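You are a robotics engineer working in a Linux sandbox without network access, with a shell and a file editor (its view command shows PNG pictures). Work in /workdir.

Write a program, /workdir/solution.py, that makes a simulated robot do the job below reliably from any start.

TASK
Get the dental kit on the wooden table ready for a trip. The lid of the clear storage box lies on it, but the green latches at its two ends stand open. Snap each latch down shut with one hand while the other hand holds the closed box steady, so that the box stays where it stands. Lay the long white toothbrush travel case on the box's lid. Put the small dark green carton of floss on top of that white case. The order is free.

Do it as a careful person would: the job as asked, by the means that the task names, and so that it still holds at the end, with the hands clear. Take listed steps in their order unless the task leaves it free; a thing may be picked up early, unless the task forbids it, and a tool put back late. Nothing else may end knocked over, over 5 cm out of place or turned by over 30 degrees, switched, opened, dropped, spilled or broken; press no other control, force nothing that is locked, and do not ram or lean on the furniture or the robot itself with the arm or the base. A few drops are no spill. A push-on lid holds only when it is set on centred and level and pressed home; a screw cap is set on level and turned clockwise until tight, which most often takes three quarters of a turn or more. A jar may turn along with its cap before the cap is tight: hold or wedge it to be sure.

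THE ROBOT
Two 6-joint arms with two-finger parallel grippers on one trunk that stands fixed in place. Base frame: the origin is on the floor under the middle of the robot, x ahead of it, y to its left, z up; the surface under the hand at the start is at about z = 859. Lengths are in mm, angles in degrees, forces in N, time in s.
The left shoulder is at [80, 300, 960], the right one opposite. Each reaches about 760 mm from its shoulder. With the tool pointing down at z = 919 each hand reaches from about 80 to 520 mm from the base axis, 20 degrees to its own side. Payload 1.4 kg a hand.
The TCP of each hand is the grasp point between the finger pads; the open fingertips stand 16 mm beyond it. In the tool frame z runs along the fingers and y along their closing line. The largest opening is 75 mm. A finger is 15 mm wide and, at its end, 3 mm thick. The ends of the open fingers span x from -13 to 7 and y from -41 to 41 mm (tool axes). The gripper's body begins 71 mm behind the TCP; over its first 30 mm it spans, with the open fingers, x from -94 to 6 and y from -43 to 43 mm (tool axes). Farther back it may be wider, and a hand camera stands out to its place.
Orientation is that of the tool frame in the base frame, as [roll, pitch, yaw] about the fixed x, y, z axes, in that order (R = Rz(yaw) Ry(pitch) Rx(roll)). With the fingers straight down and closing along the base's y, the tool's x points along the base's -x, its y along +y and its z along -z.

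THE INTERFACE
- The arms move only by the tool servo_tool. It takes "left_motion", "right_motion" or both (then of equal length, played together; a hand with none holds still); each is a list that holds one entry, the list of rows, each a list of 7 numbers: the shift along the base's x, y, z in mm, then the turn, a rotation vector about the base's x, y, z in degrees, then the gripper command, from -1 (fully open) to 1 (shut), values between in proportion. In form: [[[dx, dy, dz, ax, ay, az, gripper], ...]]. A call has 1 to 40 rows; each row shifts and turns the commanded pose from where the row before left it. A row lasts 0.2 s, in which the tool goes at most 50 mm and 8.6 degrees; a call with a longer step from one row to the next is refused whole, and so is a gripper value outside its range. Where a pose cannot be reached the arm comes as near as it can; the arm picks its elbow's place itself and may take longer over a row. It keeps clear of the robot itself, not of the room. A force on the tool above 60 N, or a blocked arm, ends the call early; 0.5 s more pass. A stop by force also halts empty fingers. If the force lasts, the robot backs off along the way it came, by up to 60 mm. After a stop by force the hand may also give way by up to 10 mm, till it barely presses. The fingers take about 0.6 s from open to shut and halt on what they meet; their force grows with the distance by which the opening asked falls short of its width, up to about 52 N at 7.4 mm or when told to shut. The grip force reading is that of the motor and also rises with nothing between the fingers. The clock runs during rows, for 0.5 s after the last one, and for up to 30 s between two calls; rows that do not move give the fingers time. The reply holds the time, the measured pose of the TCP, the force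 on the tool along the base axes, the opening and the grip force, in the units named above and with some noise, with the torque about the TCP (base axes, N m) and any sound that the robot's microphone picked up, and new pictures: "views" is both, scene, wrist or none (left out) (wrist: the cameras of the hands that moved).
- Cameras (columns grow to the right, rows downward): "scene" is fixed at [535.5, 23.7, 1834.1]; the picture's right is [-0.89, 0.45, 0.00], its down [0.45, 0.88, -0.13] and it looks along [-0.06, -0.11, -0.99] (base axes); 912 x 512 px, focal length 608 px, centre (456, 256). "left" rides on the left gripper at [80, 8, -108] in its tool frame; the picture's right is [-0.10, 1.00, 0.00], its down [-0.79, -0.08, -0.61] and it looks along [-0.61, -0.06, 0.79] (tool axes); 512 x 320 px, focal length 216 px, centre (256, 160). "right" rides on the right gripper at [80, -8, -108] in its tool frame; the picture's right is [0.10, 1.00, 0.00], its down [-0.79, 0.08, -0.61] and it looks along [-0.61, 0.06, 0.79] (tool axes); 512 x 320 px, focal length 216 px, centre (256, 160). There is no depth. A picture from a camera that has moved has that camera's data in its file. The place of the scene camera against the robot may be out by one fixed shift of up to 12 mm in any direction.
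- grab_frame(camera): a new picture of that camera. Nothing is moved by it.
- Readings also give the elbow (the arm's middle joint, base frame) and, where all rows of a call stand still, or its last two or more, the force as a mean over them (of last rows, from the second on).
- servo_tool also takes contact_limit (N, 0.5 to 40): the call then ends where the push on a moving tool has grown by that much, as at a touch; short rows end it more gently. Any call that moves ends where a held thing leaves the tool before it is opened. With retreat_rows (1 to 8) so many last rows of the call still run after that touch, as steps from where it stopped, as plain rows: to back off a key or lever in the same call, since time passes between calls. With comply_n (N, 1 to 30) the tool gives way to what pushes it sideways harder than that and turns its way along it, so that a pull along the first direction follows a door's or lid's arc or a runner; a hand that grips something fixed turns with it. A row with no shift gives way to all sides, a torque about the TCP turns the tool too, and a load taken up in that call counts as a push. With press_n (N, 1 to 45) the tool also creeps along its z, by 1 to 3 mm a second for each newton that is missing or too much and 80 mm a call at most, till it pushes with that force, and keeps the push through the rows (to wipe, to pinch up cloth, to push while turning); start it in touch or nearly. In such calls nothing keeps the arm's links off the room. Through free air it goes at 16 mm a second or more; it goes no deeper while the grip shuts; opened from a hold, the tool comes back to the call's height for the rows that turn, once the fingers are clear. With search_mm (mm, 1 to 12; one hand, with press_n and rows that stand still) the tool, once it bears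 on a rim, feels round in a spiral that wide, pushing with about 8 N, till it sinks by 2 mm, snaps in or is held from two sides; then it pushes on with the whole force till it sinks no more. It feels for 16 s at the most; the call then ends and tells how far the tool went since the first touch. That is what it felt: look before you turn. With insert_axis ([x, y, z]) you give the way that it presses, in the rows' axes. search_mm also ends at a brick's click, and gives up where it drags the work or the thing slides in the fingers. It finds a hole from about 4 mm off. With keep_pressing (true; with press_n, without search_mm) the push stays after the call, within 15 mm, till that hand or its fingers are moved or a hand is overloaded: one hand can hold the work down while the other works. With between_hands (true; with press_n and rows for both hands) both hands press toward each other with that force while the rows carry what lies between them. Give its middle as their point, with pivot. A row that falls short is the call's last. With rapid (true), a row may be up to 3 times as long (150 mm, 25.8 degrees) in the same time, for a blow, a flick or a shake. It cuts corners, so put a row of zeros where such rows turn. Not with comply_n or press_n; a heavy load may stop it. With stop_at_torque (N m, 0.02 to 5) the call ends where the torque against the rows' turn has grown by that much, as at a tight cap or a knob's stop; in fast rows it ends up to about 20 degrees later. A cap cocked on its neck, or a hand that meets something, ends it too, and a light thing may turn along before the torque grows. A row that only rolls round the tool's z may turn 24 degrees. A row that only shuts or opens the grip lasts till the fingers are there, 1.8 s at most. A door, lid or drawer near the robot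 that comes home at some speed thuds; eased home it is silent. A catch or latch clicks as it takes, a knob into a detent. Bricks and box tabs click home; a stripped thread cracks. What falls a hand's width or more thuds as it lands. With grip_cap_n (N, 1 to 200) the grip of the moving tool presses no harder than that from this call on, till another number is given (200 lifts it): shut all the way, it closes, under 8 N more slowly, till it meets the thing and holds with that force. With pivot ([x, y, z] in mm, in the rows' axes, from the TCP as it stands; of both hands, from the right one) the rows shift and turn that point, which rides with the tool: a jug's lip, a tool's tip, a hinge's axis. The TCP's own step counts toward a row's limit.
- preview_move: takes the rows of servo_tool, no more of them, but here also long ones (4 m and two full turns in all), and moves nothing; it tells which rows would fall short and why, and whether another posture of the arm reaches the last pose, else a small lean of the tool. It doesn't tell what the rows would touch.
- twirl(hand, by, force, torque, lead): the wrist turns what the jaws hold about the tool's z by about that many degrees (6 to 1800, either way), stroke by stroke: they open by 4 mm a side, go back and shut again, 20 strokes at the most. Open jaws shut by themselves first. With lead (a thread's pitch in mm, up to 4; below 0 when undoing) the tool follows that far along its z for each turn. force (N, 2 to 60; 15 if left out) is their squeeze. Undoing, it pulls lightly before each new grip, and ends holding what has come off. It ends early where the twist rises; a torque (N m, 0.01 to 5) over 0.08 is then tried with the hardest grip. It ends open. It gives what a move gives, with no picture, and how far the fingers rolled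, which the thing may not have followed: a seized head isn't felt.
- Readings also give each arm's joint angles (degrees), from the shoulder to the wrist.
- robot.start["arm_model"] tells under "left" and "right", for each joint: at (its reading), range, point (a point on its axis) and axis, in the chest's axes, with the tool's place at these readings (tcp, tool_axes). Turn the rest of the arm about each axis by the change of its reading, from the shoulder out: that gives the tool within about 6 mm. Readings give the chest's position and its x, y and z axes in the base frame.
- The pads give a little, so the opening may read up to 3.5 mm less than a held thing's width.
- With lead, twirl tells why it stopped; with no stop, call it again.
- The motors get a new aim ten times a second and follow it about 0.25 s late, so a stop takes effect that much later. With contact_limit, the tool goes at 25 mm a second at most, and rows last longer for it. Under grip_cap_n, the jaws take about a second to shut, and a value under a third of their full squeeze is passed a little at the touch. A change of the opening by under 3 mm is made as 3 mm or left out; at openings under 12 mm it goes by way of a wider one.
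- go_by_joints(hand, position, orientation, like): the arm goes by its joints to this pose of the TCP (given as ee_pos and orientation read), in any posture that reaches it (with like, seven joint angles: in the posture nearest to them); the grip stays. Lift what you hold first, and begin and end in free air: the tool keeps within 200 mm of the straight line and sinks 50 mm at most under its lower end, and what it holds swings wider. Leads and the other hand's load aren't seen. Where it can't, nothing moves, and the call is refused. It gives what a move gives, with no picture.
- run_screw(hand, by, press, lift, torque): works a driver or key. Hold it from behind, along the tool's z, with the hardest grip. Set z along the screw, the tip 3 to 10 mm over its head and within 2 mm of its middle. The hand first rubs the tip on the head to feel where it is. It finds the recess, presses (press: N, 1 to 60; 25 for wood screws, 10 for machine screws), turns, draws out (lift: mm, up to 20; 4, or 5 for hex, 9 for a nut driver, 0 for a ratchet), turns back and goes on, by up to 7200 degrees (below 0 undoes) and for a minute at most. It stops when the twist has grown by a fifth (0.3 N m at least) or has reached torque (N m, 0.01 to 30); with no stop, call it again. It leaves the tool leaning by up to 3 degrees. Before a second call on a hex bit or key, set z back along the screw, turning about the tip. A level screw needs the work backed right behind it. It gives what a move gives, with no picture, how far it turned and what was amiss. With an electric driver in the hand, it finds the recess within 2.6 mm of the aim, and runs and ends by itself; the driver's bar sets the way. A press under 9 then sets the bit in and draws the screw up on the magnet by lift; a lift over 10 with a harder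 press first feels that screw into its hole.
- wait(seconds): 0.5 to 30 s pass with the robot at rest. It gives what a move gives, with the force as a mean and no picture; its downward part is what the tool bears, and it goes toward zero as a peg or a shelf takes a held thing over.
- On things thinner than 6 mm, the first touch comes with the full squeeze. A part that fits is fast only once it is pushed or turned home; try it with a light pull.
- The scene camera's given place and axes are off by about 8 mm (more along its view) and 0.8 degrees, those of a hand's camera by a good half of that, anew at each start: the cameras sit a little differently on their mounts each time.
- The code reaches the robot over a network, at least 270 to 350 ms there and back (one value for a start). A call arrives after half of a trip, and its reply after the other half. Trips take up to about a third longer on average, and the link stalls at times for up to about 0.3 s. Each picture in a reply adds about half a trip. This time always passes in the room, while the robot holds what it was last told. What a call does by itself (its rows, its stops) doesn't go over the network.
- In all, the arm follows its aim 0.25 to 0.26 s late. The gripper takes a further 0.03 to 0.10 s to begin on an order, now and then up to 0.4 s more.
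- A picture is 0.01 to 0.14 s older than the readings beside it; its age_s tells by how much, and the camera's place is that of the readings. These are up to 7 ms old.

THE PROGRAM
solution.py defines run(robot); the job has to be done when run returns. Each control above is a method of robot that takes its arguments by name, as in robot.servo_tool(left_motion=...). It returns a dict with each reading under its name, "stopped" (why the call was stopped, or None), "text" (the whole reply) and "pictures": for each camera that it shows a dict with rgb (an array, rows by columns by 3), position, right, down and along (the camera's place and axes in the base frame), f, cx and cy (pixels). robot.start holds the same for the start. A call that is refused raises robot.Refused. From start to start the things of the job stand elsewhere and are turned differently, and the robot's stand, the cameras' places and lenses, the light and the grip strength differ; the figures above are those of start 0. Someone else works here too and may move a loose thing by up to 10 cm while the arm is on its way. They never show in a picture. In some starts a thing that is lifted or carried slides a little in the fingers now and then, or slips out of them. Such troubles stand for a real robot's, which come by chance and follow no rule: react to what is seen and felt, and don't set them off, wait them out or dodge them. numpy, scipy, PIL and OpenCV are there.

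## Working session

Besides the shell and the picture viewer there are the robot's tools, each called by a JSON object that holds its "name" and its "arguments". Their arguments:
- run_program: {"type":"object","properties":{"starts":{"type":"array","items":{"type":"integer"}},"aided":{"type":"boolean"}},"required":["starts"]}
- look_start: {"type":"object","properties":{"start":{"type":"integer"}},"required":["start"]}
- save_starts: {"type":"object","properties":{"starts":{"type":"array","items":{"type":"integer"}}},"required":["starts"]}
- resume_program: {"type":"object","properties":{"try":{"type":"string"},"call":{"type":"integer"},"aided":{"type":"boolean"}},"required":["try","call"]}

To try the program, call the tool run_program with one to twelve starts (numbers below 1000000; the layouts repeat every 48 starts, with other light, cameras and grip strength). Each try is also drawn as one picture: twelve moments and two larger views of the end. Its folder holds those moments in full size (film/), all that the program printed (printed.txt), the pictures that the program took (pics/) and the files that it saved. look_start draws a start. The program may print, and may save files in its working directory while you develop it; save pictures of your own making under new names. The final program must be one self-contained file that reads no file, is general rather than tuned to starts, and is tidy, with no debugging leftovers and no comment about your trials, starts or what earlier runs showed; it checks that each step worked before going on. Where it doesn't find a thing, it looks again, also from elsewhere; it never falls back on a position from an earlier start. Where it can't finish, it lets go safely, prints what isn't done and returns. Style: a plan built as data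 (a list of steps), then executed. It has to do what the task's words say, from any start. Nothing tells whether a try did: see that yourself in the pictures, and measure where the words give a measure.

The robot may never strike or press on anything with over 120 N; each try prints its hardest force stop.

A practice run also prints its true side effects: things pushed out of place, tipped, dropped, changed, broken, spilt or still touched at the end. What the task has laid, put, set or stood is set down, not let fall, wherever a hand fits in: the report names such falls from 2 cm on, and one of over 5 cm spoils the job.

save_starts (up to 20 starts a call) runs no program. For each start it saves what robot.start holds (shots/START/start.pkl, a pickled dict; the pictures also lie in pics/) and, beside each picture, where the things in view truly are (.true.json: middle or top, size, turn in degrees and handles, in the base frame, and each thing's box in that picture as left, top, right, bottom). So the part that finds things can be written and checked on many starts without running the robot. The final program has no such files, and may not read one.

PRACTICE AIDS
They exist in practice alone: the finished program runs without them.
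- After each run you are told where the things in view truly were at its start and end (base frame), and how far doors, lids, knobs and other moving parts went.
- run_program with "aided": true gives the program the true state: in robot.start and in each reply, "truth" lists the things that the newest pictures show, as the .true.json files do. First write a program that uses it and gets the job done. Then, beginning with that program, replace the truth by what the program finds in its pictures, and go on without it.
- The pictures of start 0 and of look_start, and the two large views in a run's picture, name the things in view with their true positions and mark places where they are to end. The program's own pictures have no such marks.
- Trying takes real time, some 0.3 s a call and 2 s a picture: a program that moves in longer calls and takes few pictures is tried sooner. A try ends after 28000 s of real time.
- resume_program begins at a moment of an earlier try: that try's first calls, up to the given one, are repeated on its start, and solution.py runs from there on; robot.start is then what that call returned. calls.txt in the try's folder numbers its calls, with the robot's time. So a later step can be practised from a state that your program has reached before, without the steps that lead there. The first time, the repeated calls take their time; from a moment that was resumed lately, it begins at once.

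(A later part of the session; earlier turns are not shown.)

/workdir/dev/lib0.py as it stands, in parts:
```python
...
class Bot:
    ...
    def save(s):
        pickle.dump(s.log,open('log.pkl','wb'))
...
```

View /workdir/dev/slow_a.png

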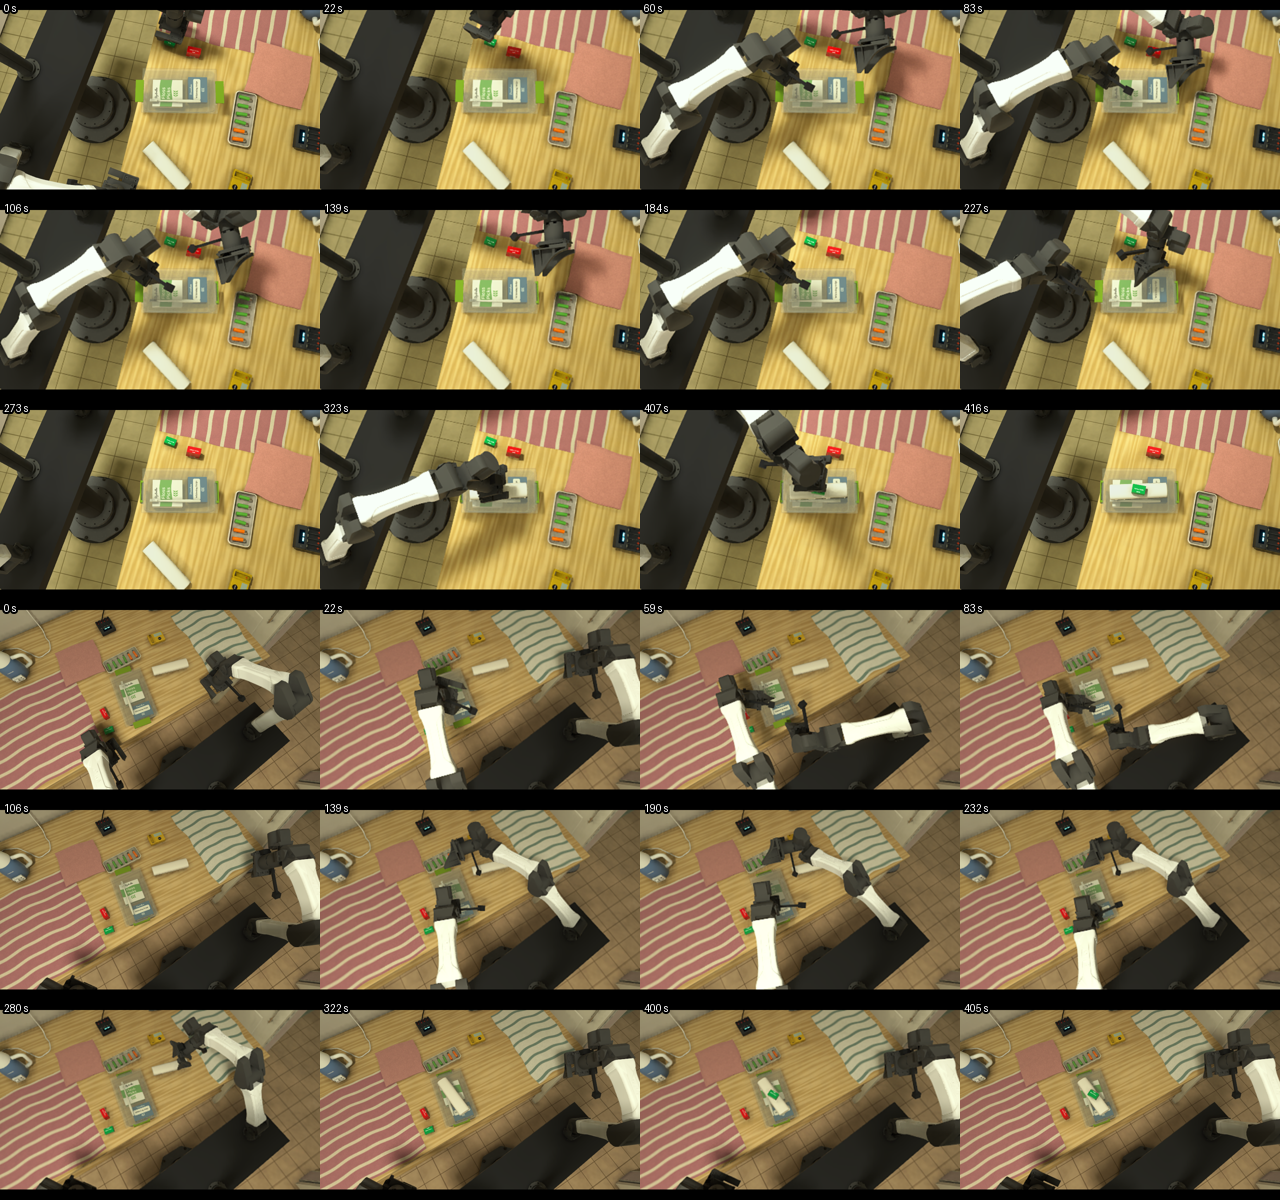

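View /workdir/dev/slow_b.png

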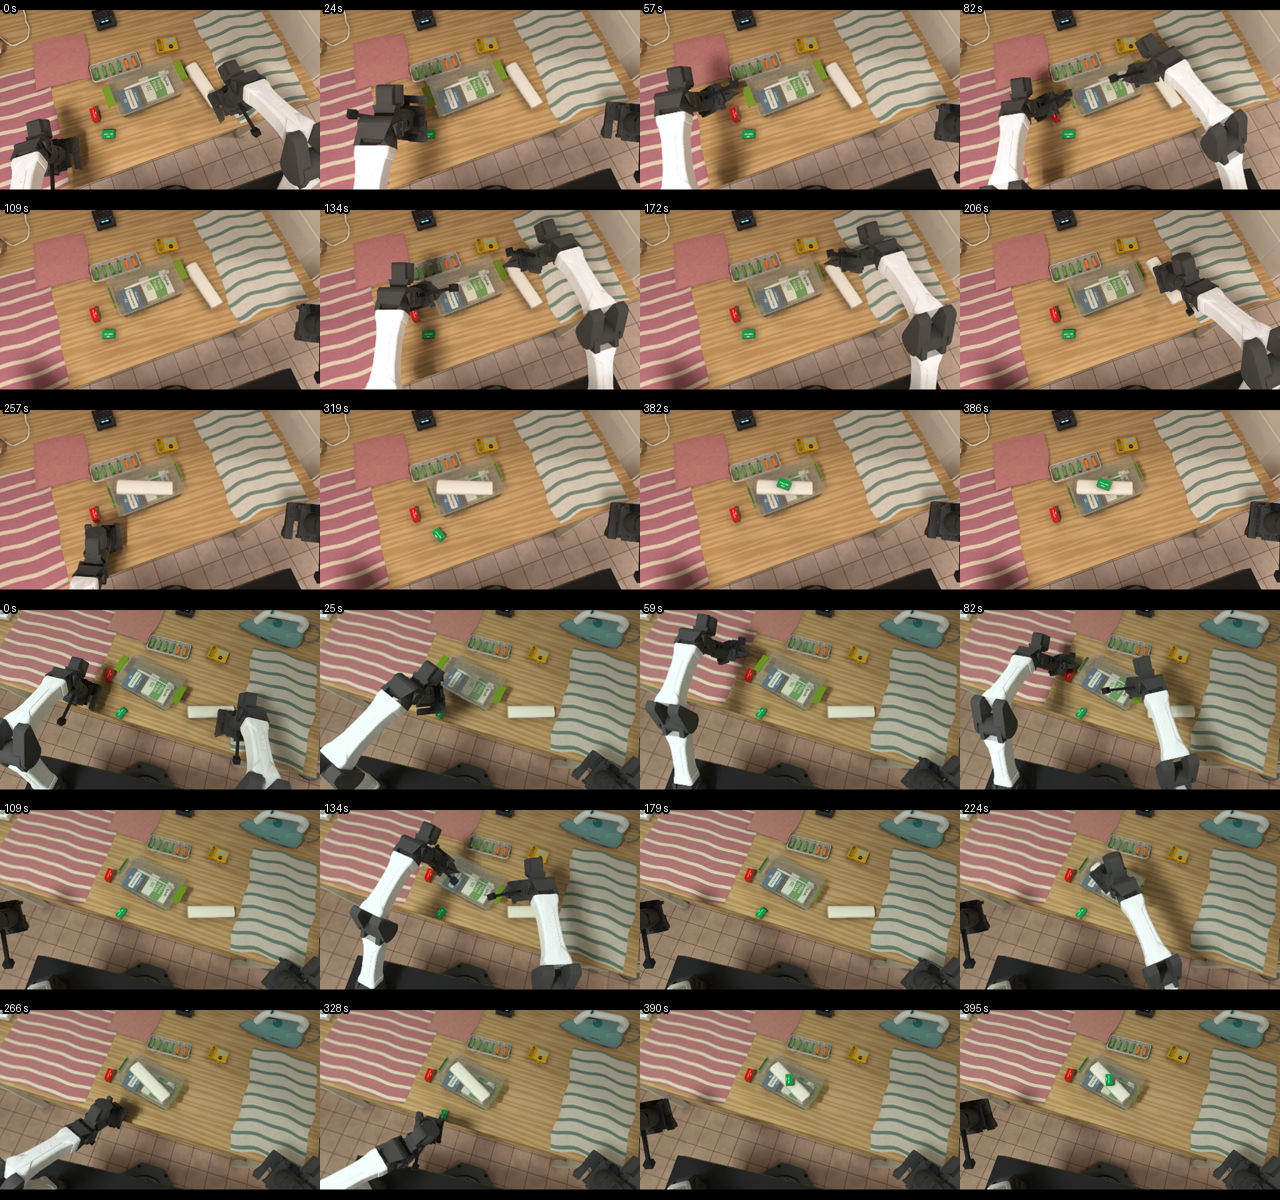

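```bash
cd /workdir && python3 -c "
from PIL import Image, ImageDraw
import glob, os
out = Image.new('RGB',(1536,160*6))
for i,d in enumerate(['101_start2041','098_start2020']):
    fs = sorted(glob.glob(f'runs/{d}/pics/*left*.png'))[-18:]
    for k,f in enumerate(fs):
        im = Image.open(f).convert('RGB').resize((256,160)); ImageDraw.Draw(im).text((2,2),d[-4:]+' '+os.path.basename(f),fill=(255,255,0))
        out.paste(im,(256*(k%6),160*(3*i+k//6)))
out.save('dev/slow_c.png')
"; awk '$2>255 && $2<325' runs/101_start2041/calls.txt | tr '\n' ';'; echo; awk '$2>275 && $2<330' runs/098_start2020/calls.txt | tr '\n' ';'; echo; grep -n "^def \|^    def \|^class " src/d_job.py
```

```text
99 257.4 s servo_tool;100 258.8 s servo_tool;101 259.8 s servo_tool;102 262.1 s servo_tool;103 263.7 s servo_tool;104 265.3 s servo_tool;105 266.6 s wait;106 267.9 s wait;107 269.2 s wait;108 270.4 s wait;109 272.4 s servo_tool;110 274.0 s servo_tool;111 275.6 s servo_tool;112 276.9 s servo_tool;113 279.0 s servo_tool;114 280.0 s servo_tool;115 283.6 s servo_tool;116 284.6 s go_by_joints;117 286.4 s servo_tool;118 288.2 s servo_tool;119 290.0 s servo_tool;120 293.4 s servo_tool;121 294.4 s servo_tool;122 318.7 s servo_tool;123 323.1 s servo_tool;124 324.1 s servo_tool;
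103 275.7 s servo_tool;104 277.6 s servo_tool;105 279.2 s servo_tool;106 280.9 s servo_tool;107 282.3 s wait;108 283.6 s wait;109 285.0 s wait;110 286.4 s wait;111 288.4 s servo_tool;112 290.1 s servo_tool;113 291.8 s servo_tool;114 293.4 s servo_tool;115 295.6 s servo_tool;116 296.7 s servo_tool;117 299.6 s servo_tool;118 300.7 s go_by_joints;119 302.6 s servo_tool;120 304.4 s servo_tool;121 306.4 s servo_tool;122 309.4 s servo_tool;123 310.5 s servo_tool;124 325.0 s servo_tool;125 327.9 s servo_tool;126 329.0 s servo_tool;
5:class Job:
8:    def __init__(self, robot):
19:    def travel(self, hand, goal, step=35):
24:    def bring(self, hand, goal, opening):
31:    def shift(self, hand, goal, within=None):
43:    def rise(self, hand, height):
48:    def parked(self, hand):
51:    def park(self, *hands):
56:    def look(self, hand, name, close_up):
66:    def view(self, hand, points, distance, seen_from=(), pull=Z):
70:    def search(self, *needed):
88:    def need(self, *names):
92:    def survey(self):
116:    def stroke(self, way, *end):
119:    def hold_box(self, way):
137:    def start_latch(self, way):
150:    def fold_latch(self, way):
168:    def latch_forces(self, way, strength, utmost, table_grip):
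183:    def push_latch(self, way, strength, utmost, table_grip):
202:    def snap_latch(self, way):
235:    def leave_latch(self, way):
248:    def shut_latch(self, latch):
267:    def check_shut(self, *latches):
278:    def lies_on(self, name, target):
284:    def check_held(self, hand, name):
289:    def fallen_over(self, name):
292:    def find_top(self, name):
307:    def choose_grasp(self, name, target):
321:    def reach_for(self, name, target, mind_its_ends):
342:    def pick(self, name, target):
370:    def release(self, hand, name, support):
378:    def put(self, name, target):
411:    def withdraw(self):
419:    def make_safe(self):
436:    def attempt(self, step, *args):
451:def run(robot):
```

View /workdir/dev/slow_c.png

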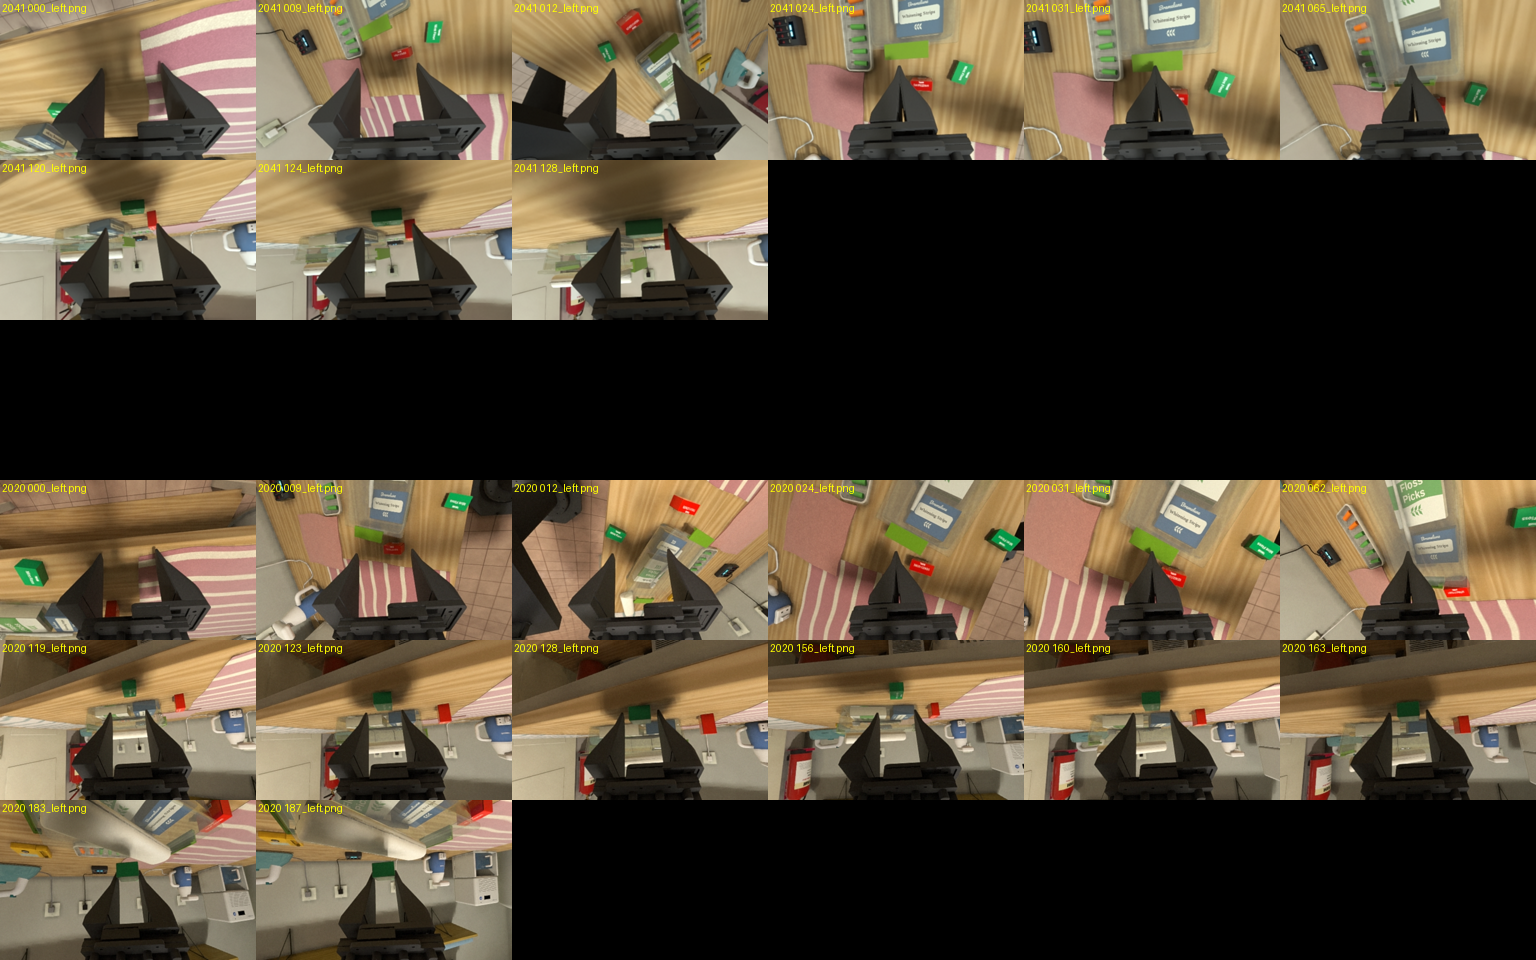

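```bash
cd /workdir && sed -n '284,288p;342,475p' src/d_job.py; grep -n -B6 -A14 "go_by_joints" src/c_motion.py | head -70; cmp solution.py dev/final_098.py && cmp solution.py runs/102_start2063/solution.py && echo "final file unchanged"
```

```text
    def check_held(self, hand, name):
        _, axes, size = self.world.block(name)
        if not (self.body.holds(hand) and -7 < self.body.openings[hand] - size[abs(axes[1]).argmax()] < ASKEW[name]):
            raise Trouble(f"the {name} is not squarely between the fingers")

    def pick(self, name, target):
        """Take a thing and lift it; returns the hand."""
        body, world = self.body, self.world
        for count in range(5):
            mind_its_ends = name == "case" and not count
            hand = self.reach_for(name, target, mind_its_ends)
            if hand:
                break
            if mind_its_ends:       # only the scene camera has both of them well in view
                self.park(*HANDS)
                world.find(name, body.shoot("scene"))
        else:
            raise Trouble(f"the {name} does not stay in one place")
        _, axes, size = world.block(name)
        square = abs(world.tool(hand, body.joints)[1][:, 1] @ axes)
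        self.taken_at[hand] = body.true(hand), world.things[name].support
        self.first_heights.setdefault(name, size[2])
        world.hold(name, hand, body.joints)
        if name in CARTONS and square.max() > np.cos(np.radians(4)):
            body.pinch(hand, size[square.argmax()])
        else:       # this grip follows a thing that is taken askew and settles later
            body.fingers(hand, 0, grip_cap_n=GRIP_FORCE[name])
        self.check_held(hand, name)
        self.shift(hand, body.place(hand) + 12 * Z)
        body.follow(hand, self.planner.getting_clear(hand, body.true(hand), body.openings[hand], 40), 14)
        self.check_held(hand, name)
        return hand

    def release(self, hand, name, support):
        """Open the fingers from a thing that stands on its support, and draw the hand back."""
        body, world = self.body, self.world
        origin, axes, _ = world.block(name, None, body.joints)
        world.lay(name, support, origin, heading(axes[:, 1]) - 90, 4)
        body.fingers(hand, body.openings[hand] + 22)
        self.rise(hand, 60)

    def put(self, name, target):
        """Carry a thing over its target, lower it there and let go."""
        body, world, planner = self.body, self.world, self.planner
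        self.need(name, target)
        if name in self.done and self.lies_on(name, target):
            return
        if target != "box" and not self.lies_on(target, "box"):
            raise Trouble(f"the {target} is not in its place")
        hand = self.pick(name, target)

        def above(*heights):
            return planner.lowering(hand, name, target, row, heights)

        shot = body.shoot("scene")
        if world.observe(shot, [target])[target] is False:
            world.find(target, shot)
        row = planner.setting(hand, name, target)
        self.travel(hand, above(35)[0], 22)
        self.check_held(hand, name)
        world.observe(body.shoot(hand), [name])
        body.follow(hand, above(12), 6, within=2)
        world.observe(body.shoot(hand), [name])
        self.check_held(hand, name)
        body.follow(hand, above(10, -3), 4)
        self.check_held(hand, name)
        self.release(hand, name, target)
        if self.fallen_over(name):
            raise Trouble(f"the {name} lies on its side")
        self.done.add(name)
        self.search(name, target)
        if not self.lies_on(name, target):
            raise Trouble(f"the {name} does not lie well on the {target}")

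    def withdraw(self):
        """With the hands parked, see once more that everything is as asked."""
        self.search("box", *CARRIED)
        self.check_shut(*LATCH_END)
        for name, target in (entry["args"] for entry in PLAN if entry["step"] == "put"):
            if not self.lies_on(name, target):
                raise Trouble(f"the {name} is not on the {target}")

    def make_safe(self):
        """After trouble: stop pressing, put back what is still held, and take the hands away."""
        body, world = self.body, self.world
        body.drive({hand: [body.joints[hand]] for hand in HANDS}, 15, rest=4)
        for hand, arm in body.arms.items():
            name = next((name for name, thing in world.things.items() if thing.support == hand), None)
            if name:
                grasp, support = self.taken_at[hand]
                tcp, axes = arm.pose(grasp)
                if body.holds(hand) and norm(arm.pose(body.true(hand))[0] - tcp) > 8:
                    self.travel(hand, arm.solve(tcp + 15 * (Z - axes[:, 2]), axes), 20)
                    body.follow(hand, grasp, 5)
                self.release(hand, name, support)
            elif not self.parked(hand):
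                self.rise(hand, 60)
        self.park(*HANDS)

    def attempt(self, step, *args):
        """Try a step a few times, making safe and looking afresh in between; returns what stood in its way."""
        for count in range(ATTEMPTS):
            self.retrying, self.planner.wariness = count > 0, min(15 * count, 30)
            try:
                return step(*args)
            except self.troubles as trouble:
                last, self.unseen = trouble, set(SIZES)
            for _ in range(ATTEMPTS):
                with suppress(*self.troubles):
                    self.make_safe()
                    break
        return last


def run(robot):
    job = Job(robot)
    for _ in range(PASSES):
        troubles = {entry["goal"]: job.attempt(getattr(job, entry["step"]), *entry.get("args", ())) for entry in PLAN}
        if not any(troubles.values()):
            return
    for goal, trouble in troubles.items():
        if trouble:
            print(f"Not done: {goal} ({trouble})")
327-
328-    def anchor(self, hand):
329-        """Rows are relative, so after a stop the commanded pose has to be made known again."""
330-        tcp, axes = self.arms[hand].pose(self.command[hand])
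331-        angles = Rotation.from_matrix(axes).as_euler("xyz", degrees=True)
332-        try:
333:            reply = self.robot.go_by_joints(hand=hand, position=tcp.tolist(), orientation=angles.tolist(),
334-                                            like=np.insert(self.command[hand], 2, 0).tolist())
335-        except self.robot.Refused:
336-            return
337-        self.read(reply)
338-        if reply["stopped"]:
339-            self.command[hand] = self.joints[hand]
340-        else:
341-            self.adrift.remove(hand)
342-
343-    def drive(self, commands, step=30, rest=0, and_back=False, patience=3, **options):
344-        """Send the hands through lists of commanded joint angles, by at most step mm a row, and rest for some rows."""
345-        for hand in list(self.adrift):
346-            self.anchor(hand)
347-        self.clicked = False
final file unchanged
```

```bash
cd /workdir && python3 - <<'E'
import glob, os
for d in sorted(glob.glob('runs/098_*')+glob.glob('runs/10[012]_*')):
    rows=[l.split() for l in open(d+'/calls.txt')]
    g=[(int(r[0]),round(float(r[1]))) for r in rows if r[3]=='go_by_joints']
    print(d[-4:],len(rows),round(float(rows[-1][1])),g)
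E
grep -n "adrift" src/*.py
```

```text
2016 137 339 [(77, 202)]
2017 128 333 []
2018 123 318 []
2019 127 334 []
2020 162 395 [(118, 301)]
2021 126 311 []
2022 125 311 []
2023 121 301 []
2024 133 325 []
2025 118 312 []
2026 133 339 []
2027 116 298 []
2076 122 279 []
2077 131 336 []
2078 124 296 []
2079 118 289 []
2080 142 344 [(76, 199), (77, 200)]
2081 124 292 []
2082 133 328 []
2083 122 302 []
2084 125 319 []
2085 142 346 [(123, 310)]
2086 131 317 [(114, 277)]
2087 133 321 []
2040 118 300 []
2041 159 386 [(116, 285)]
2042 124 321 []
2043 134 330 []
2044 138 345 [(50, 134)]
2045 131 315 []
2046 129 309 []
2047 122 288 []
2048 120 306 []
2049 132 330 []
2050 120 292 []
2051 120 291 []
2052 135 335 []
2053 123 309 []
2054 119 296 []
2055 122 309 []
2056 128 332 []
2057 124 328 []
2058 142 384 []
2059 134 353 []
2060 126 325 []
2061 161 416 [(148, 393)]
2062 129 309 []
2063 155 405 []
src/c_motion.py:295:        self.command, self.adrift = dict(self.joints), []
src/c_motion.py:341:            self.adrift.remove(hand)
src/c_motion.py:345:        for hand in list(self.adrift):
src/c_motion.py:380:                self.adrift += [hand for hand in paths if hand not in self.adrift]
```

```bash
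cd /workdir && sed -n '366,392p' src/c_motion.py; for d in 098_start2016 100_start2080 100_start2085 100_start2086; do echo "== $d"; ls runs/$d/pics | grep png | sed 's/.png//' | tr '\n' ' '; echo; done; python3 -c "
from PIL import Image
out = Image.new('RGB',(1280,1200))
for i,d in enumerate(['098_start2016','100_start2080','100_start2085']):
    out.paste(Image.open(f'runs/{d}/film.png').crop((0,200,1280,600)),(0,400*i))
out.save('dev/slow_d.png')
"
```

```text
        marks = np.linspace(0, count - 1, 20 * count - 19)
        fine = np.array([rows(hand, along(path, marks)) for hand, path in paths.items()])
        need = np.maximum(norm(fine[..., :3]) / step, norm(fine[..., 3:6]) / min(7.5, step / 2)).max(0)
        run = np.r_[0, np.cumsum(need + 1e-9)]
        marks = np.interp(np.linspace(0, run[-1], int(run[-1]) + 2), run, marks)
        marks = np.r_[marks, [marks[-1]] * rest, marks[-2::-1] if and_back else []]
        for first in range(0, len(marks) - 1, 40):
            pieces = {hand: along(path, marks[first:first + 41]) for hand, path in paths.items()}
            reply, shots = play(pieces)
            short = re.search(r"out of reach\D*(\d*)", reply["text"])
            if short and and_back and not reply["stopped"]:     # the hands still press, and have to ease off together
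                play({hand: q[int(short[1] or 1)::-1] for hand, q in pieces.items()})
            if reply["stopped"] or short:
                self.command.update({hand: self.joints[hand] for hand in paths})
                self.adrift += [hand for hand in paths if hand not in self.adrift]
                if patience and "left the tool" in reply["text"] and all(map(self.holds, paths)):
                    # A light hold may seem lost for a moment: go on from here.
                    ahead = {hand: path[norm(path - self.joints[hand]).argmin():] for hand, path in paths.items()}
                    return self.drive(ahead, step, rest, patience=patience - 1, **options)
                raise Trouble(f"a move ended early ({reply['stopped'] or 'out of reach'})")
            self.command.update({hand: q[-1] for hand, q in pieces.items()})
        return shots

    def follow(self, hand, path, step=30, within=None):
        """Move through true joint angles, then correct till within so many mm."""
        arm, correction = self.arms[hand], 0
        path = arm.within_reach(np.atleast_2d(path) - self.world.joint_error(hand))
== 098_start2016
000_left 000_right 000_scene 006_scene 009_left 012_left 016_right 018_right 024_left 028_right 031_left 054_scene 058_right 062_left 065_right 085_scene 090_right 092_right 095_right 106_scene 110_right 113_right 115_right 120_scene 122_right 126_right 132_scene 137_left 140_left 143_left 154_scene 156_left 159_left 165_scene 166_scene 167_scene 
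== 100_start2080
000_left 000_right 000_scene 006_scene 009_left 012_left 016_right 018_right 024_left 028_right 031_left 052_scene 056_right 060_left 063_right 082_scene 087_right 090_right 094_right 106_scene 110_right 113_right 115_right 120_scene 122_right 127_right 132_scene 137_left 139_left 141_left 159_scene 161_left 165_left 171_scene 172_scene 173_scene 
== 100_start2085
000_left 000_right 000_scene 006_scene 009_left 011_left 015_right 018_right 025_left 029_right 031_left 058_scene 062_right 066_left 068_right 091_scene 096_right 098_scene 101_right 105_right 108_right 113_scene 115_right 120_right 125_scene 130_left 133_left 137_left 159_scene 161_left 165_left 171_scene 172_scene 173_scene 
== 100_start2086
000_left 000_right 000_scene 006_scene 009_left 011_left 016_right 018_right 024_left 028_right 031_left 052_scene 056_right 060_left 063_right 083_scene 088_right 092_right 095_right 099_scene 101_right 106_right 112_scene 117_left 119_left 123_left 146_scene 148_left 153_left 158_scene 159_scene 160_scene 
```

View /workdir/dev/slow_d.png

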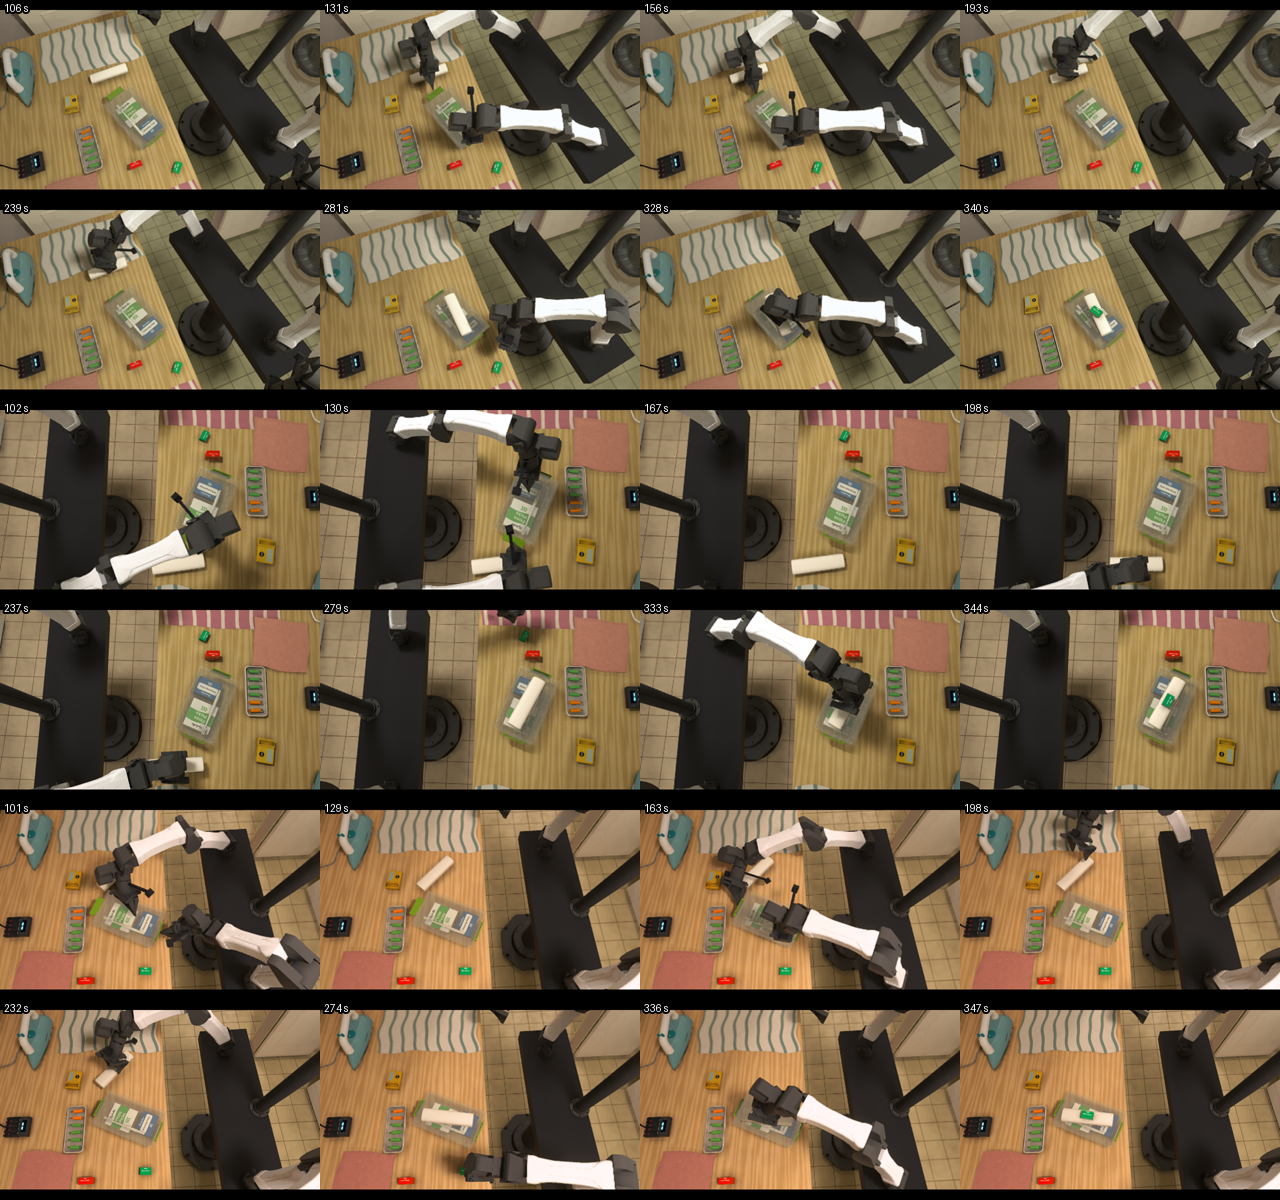

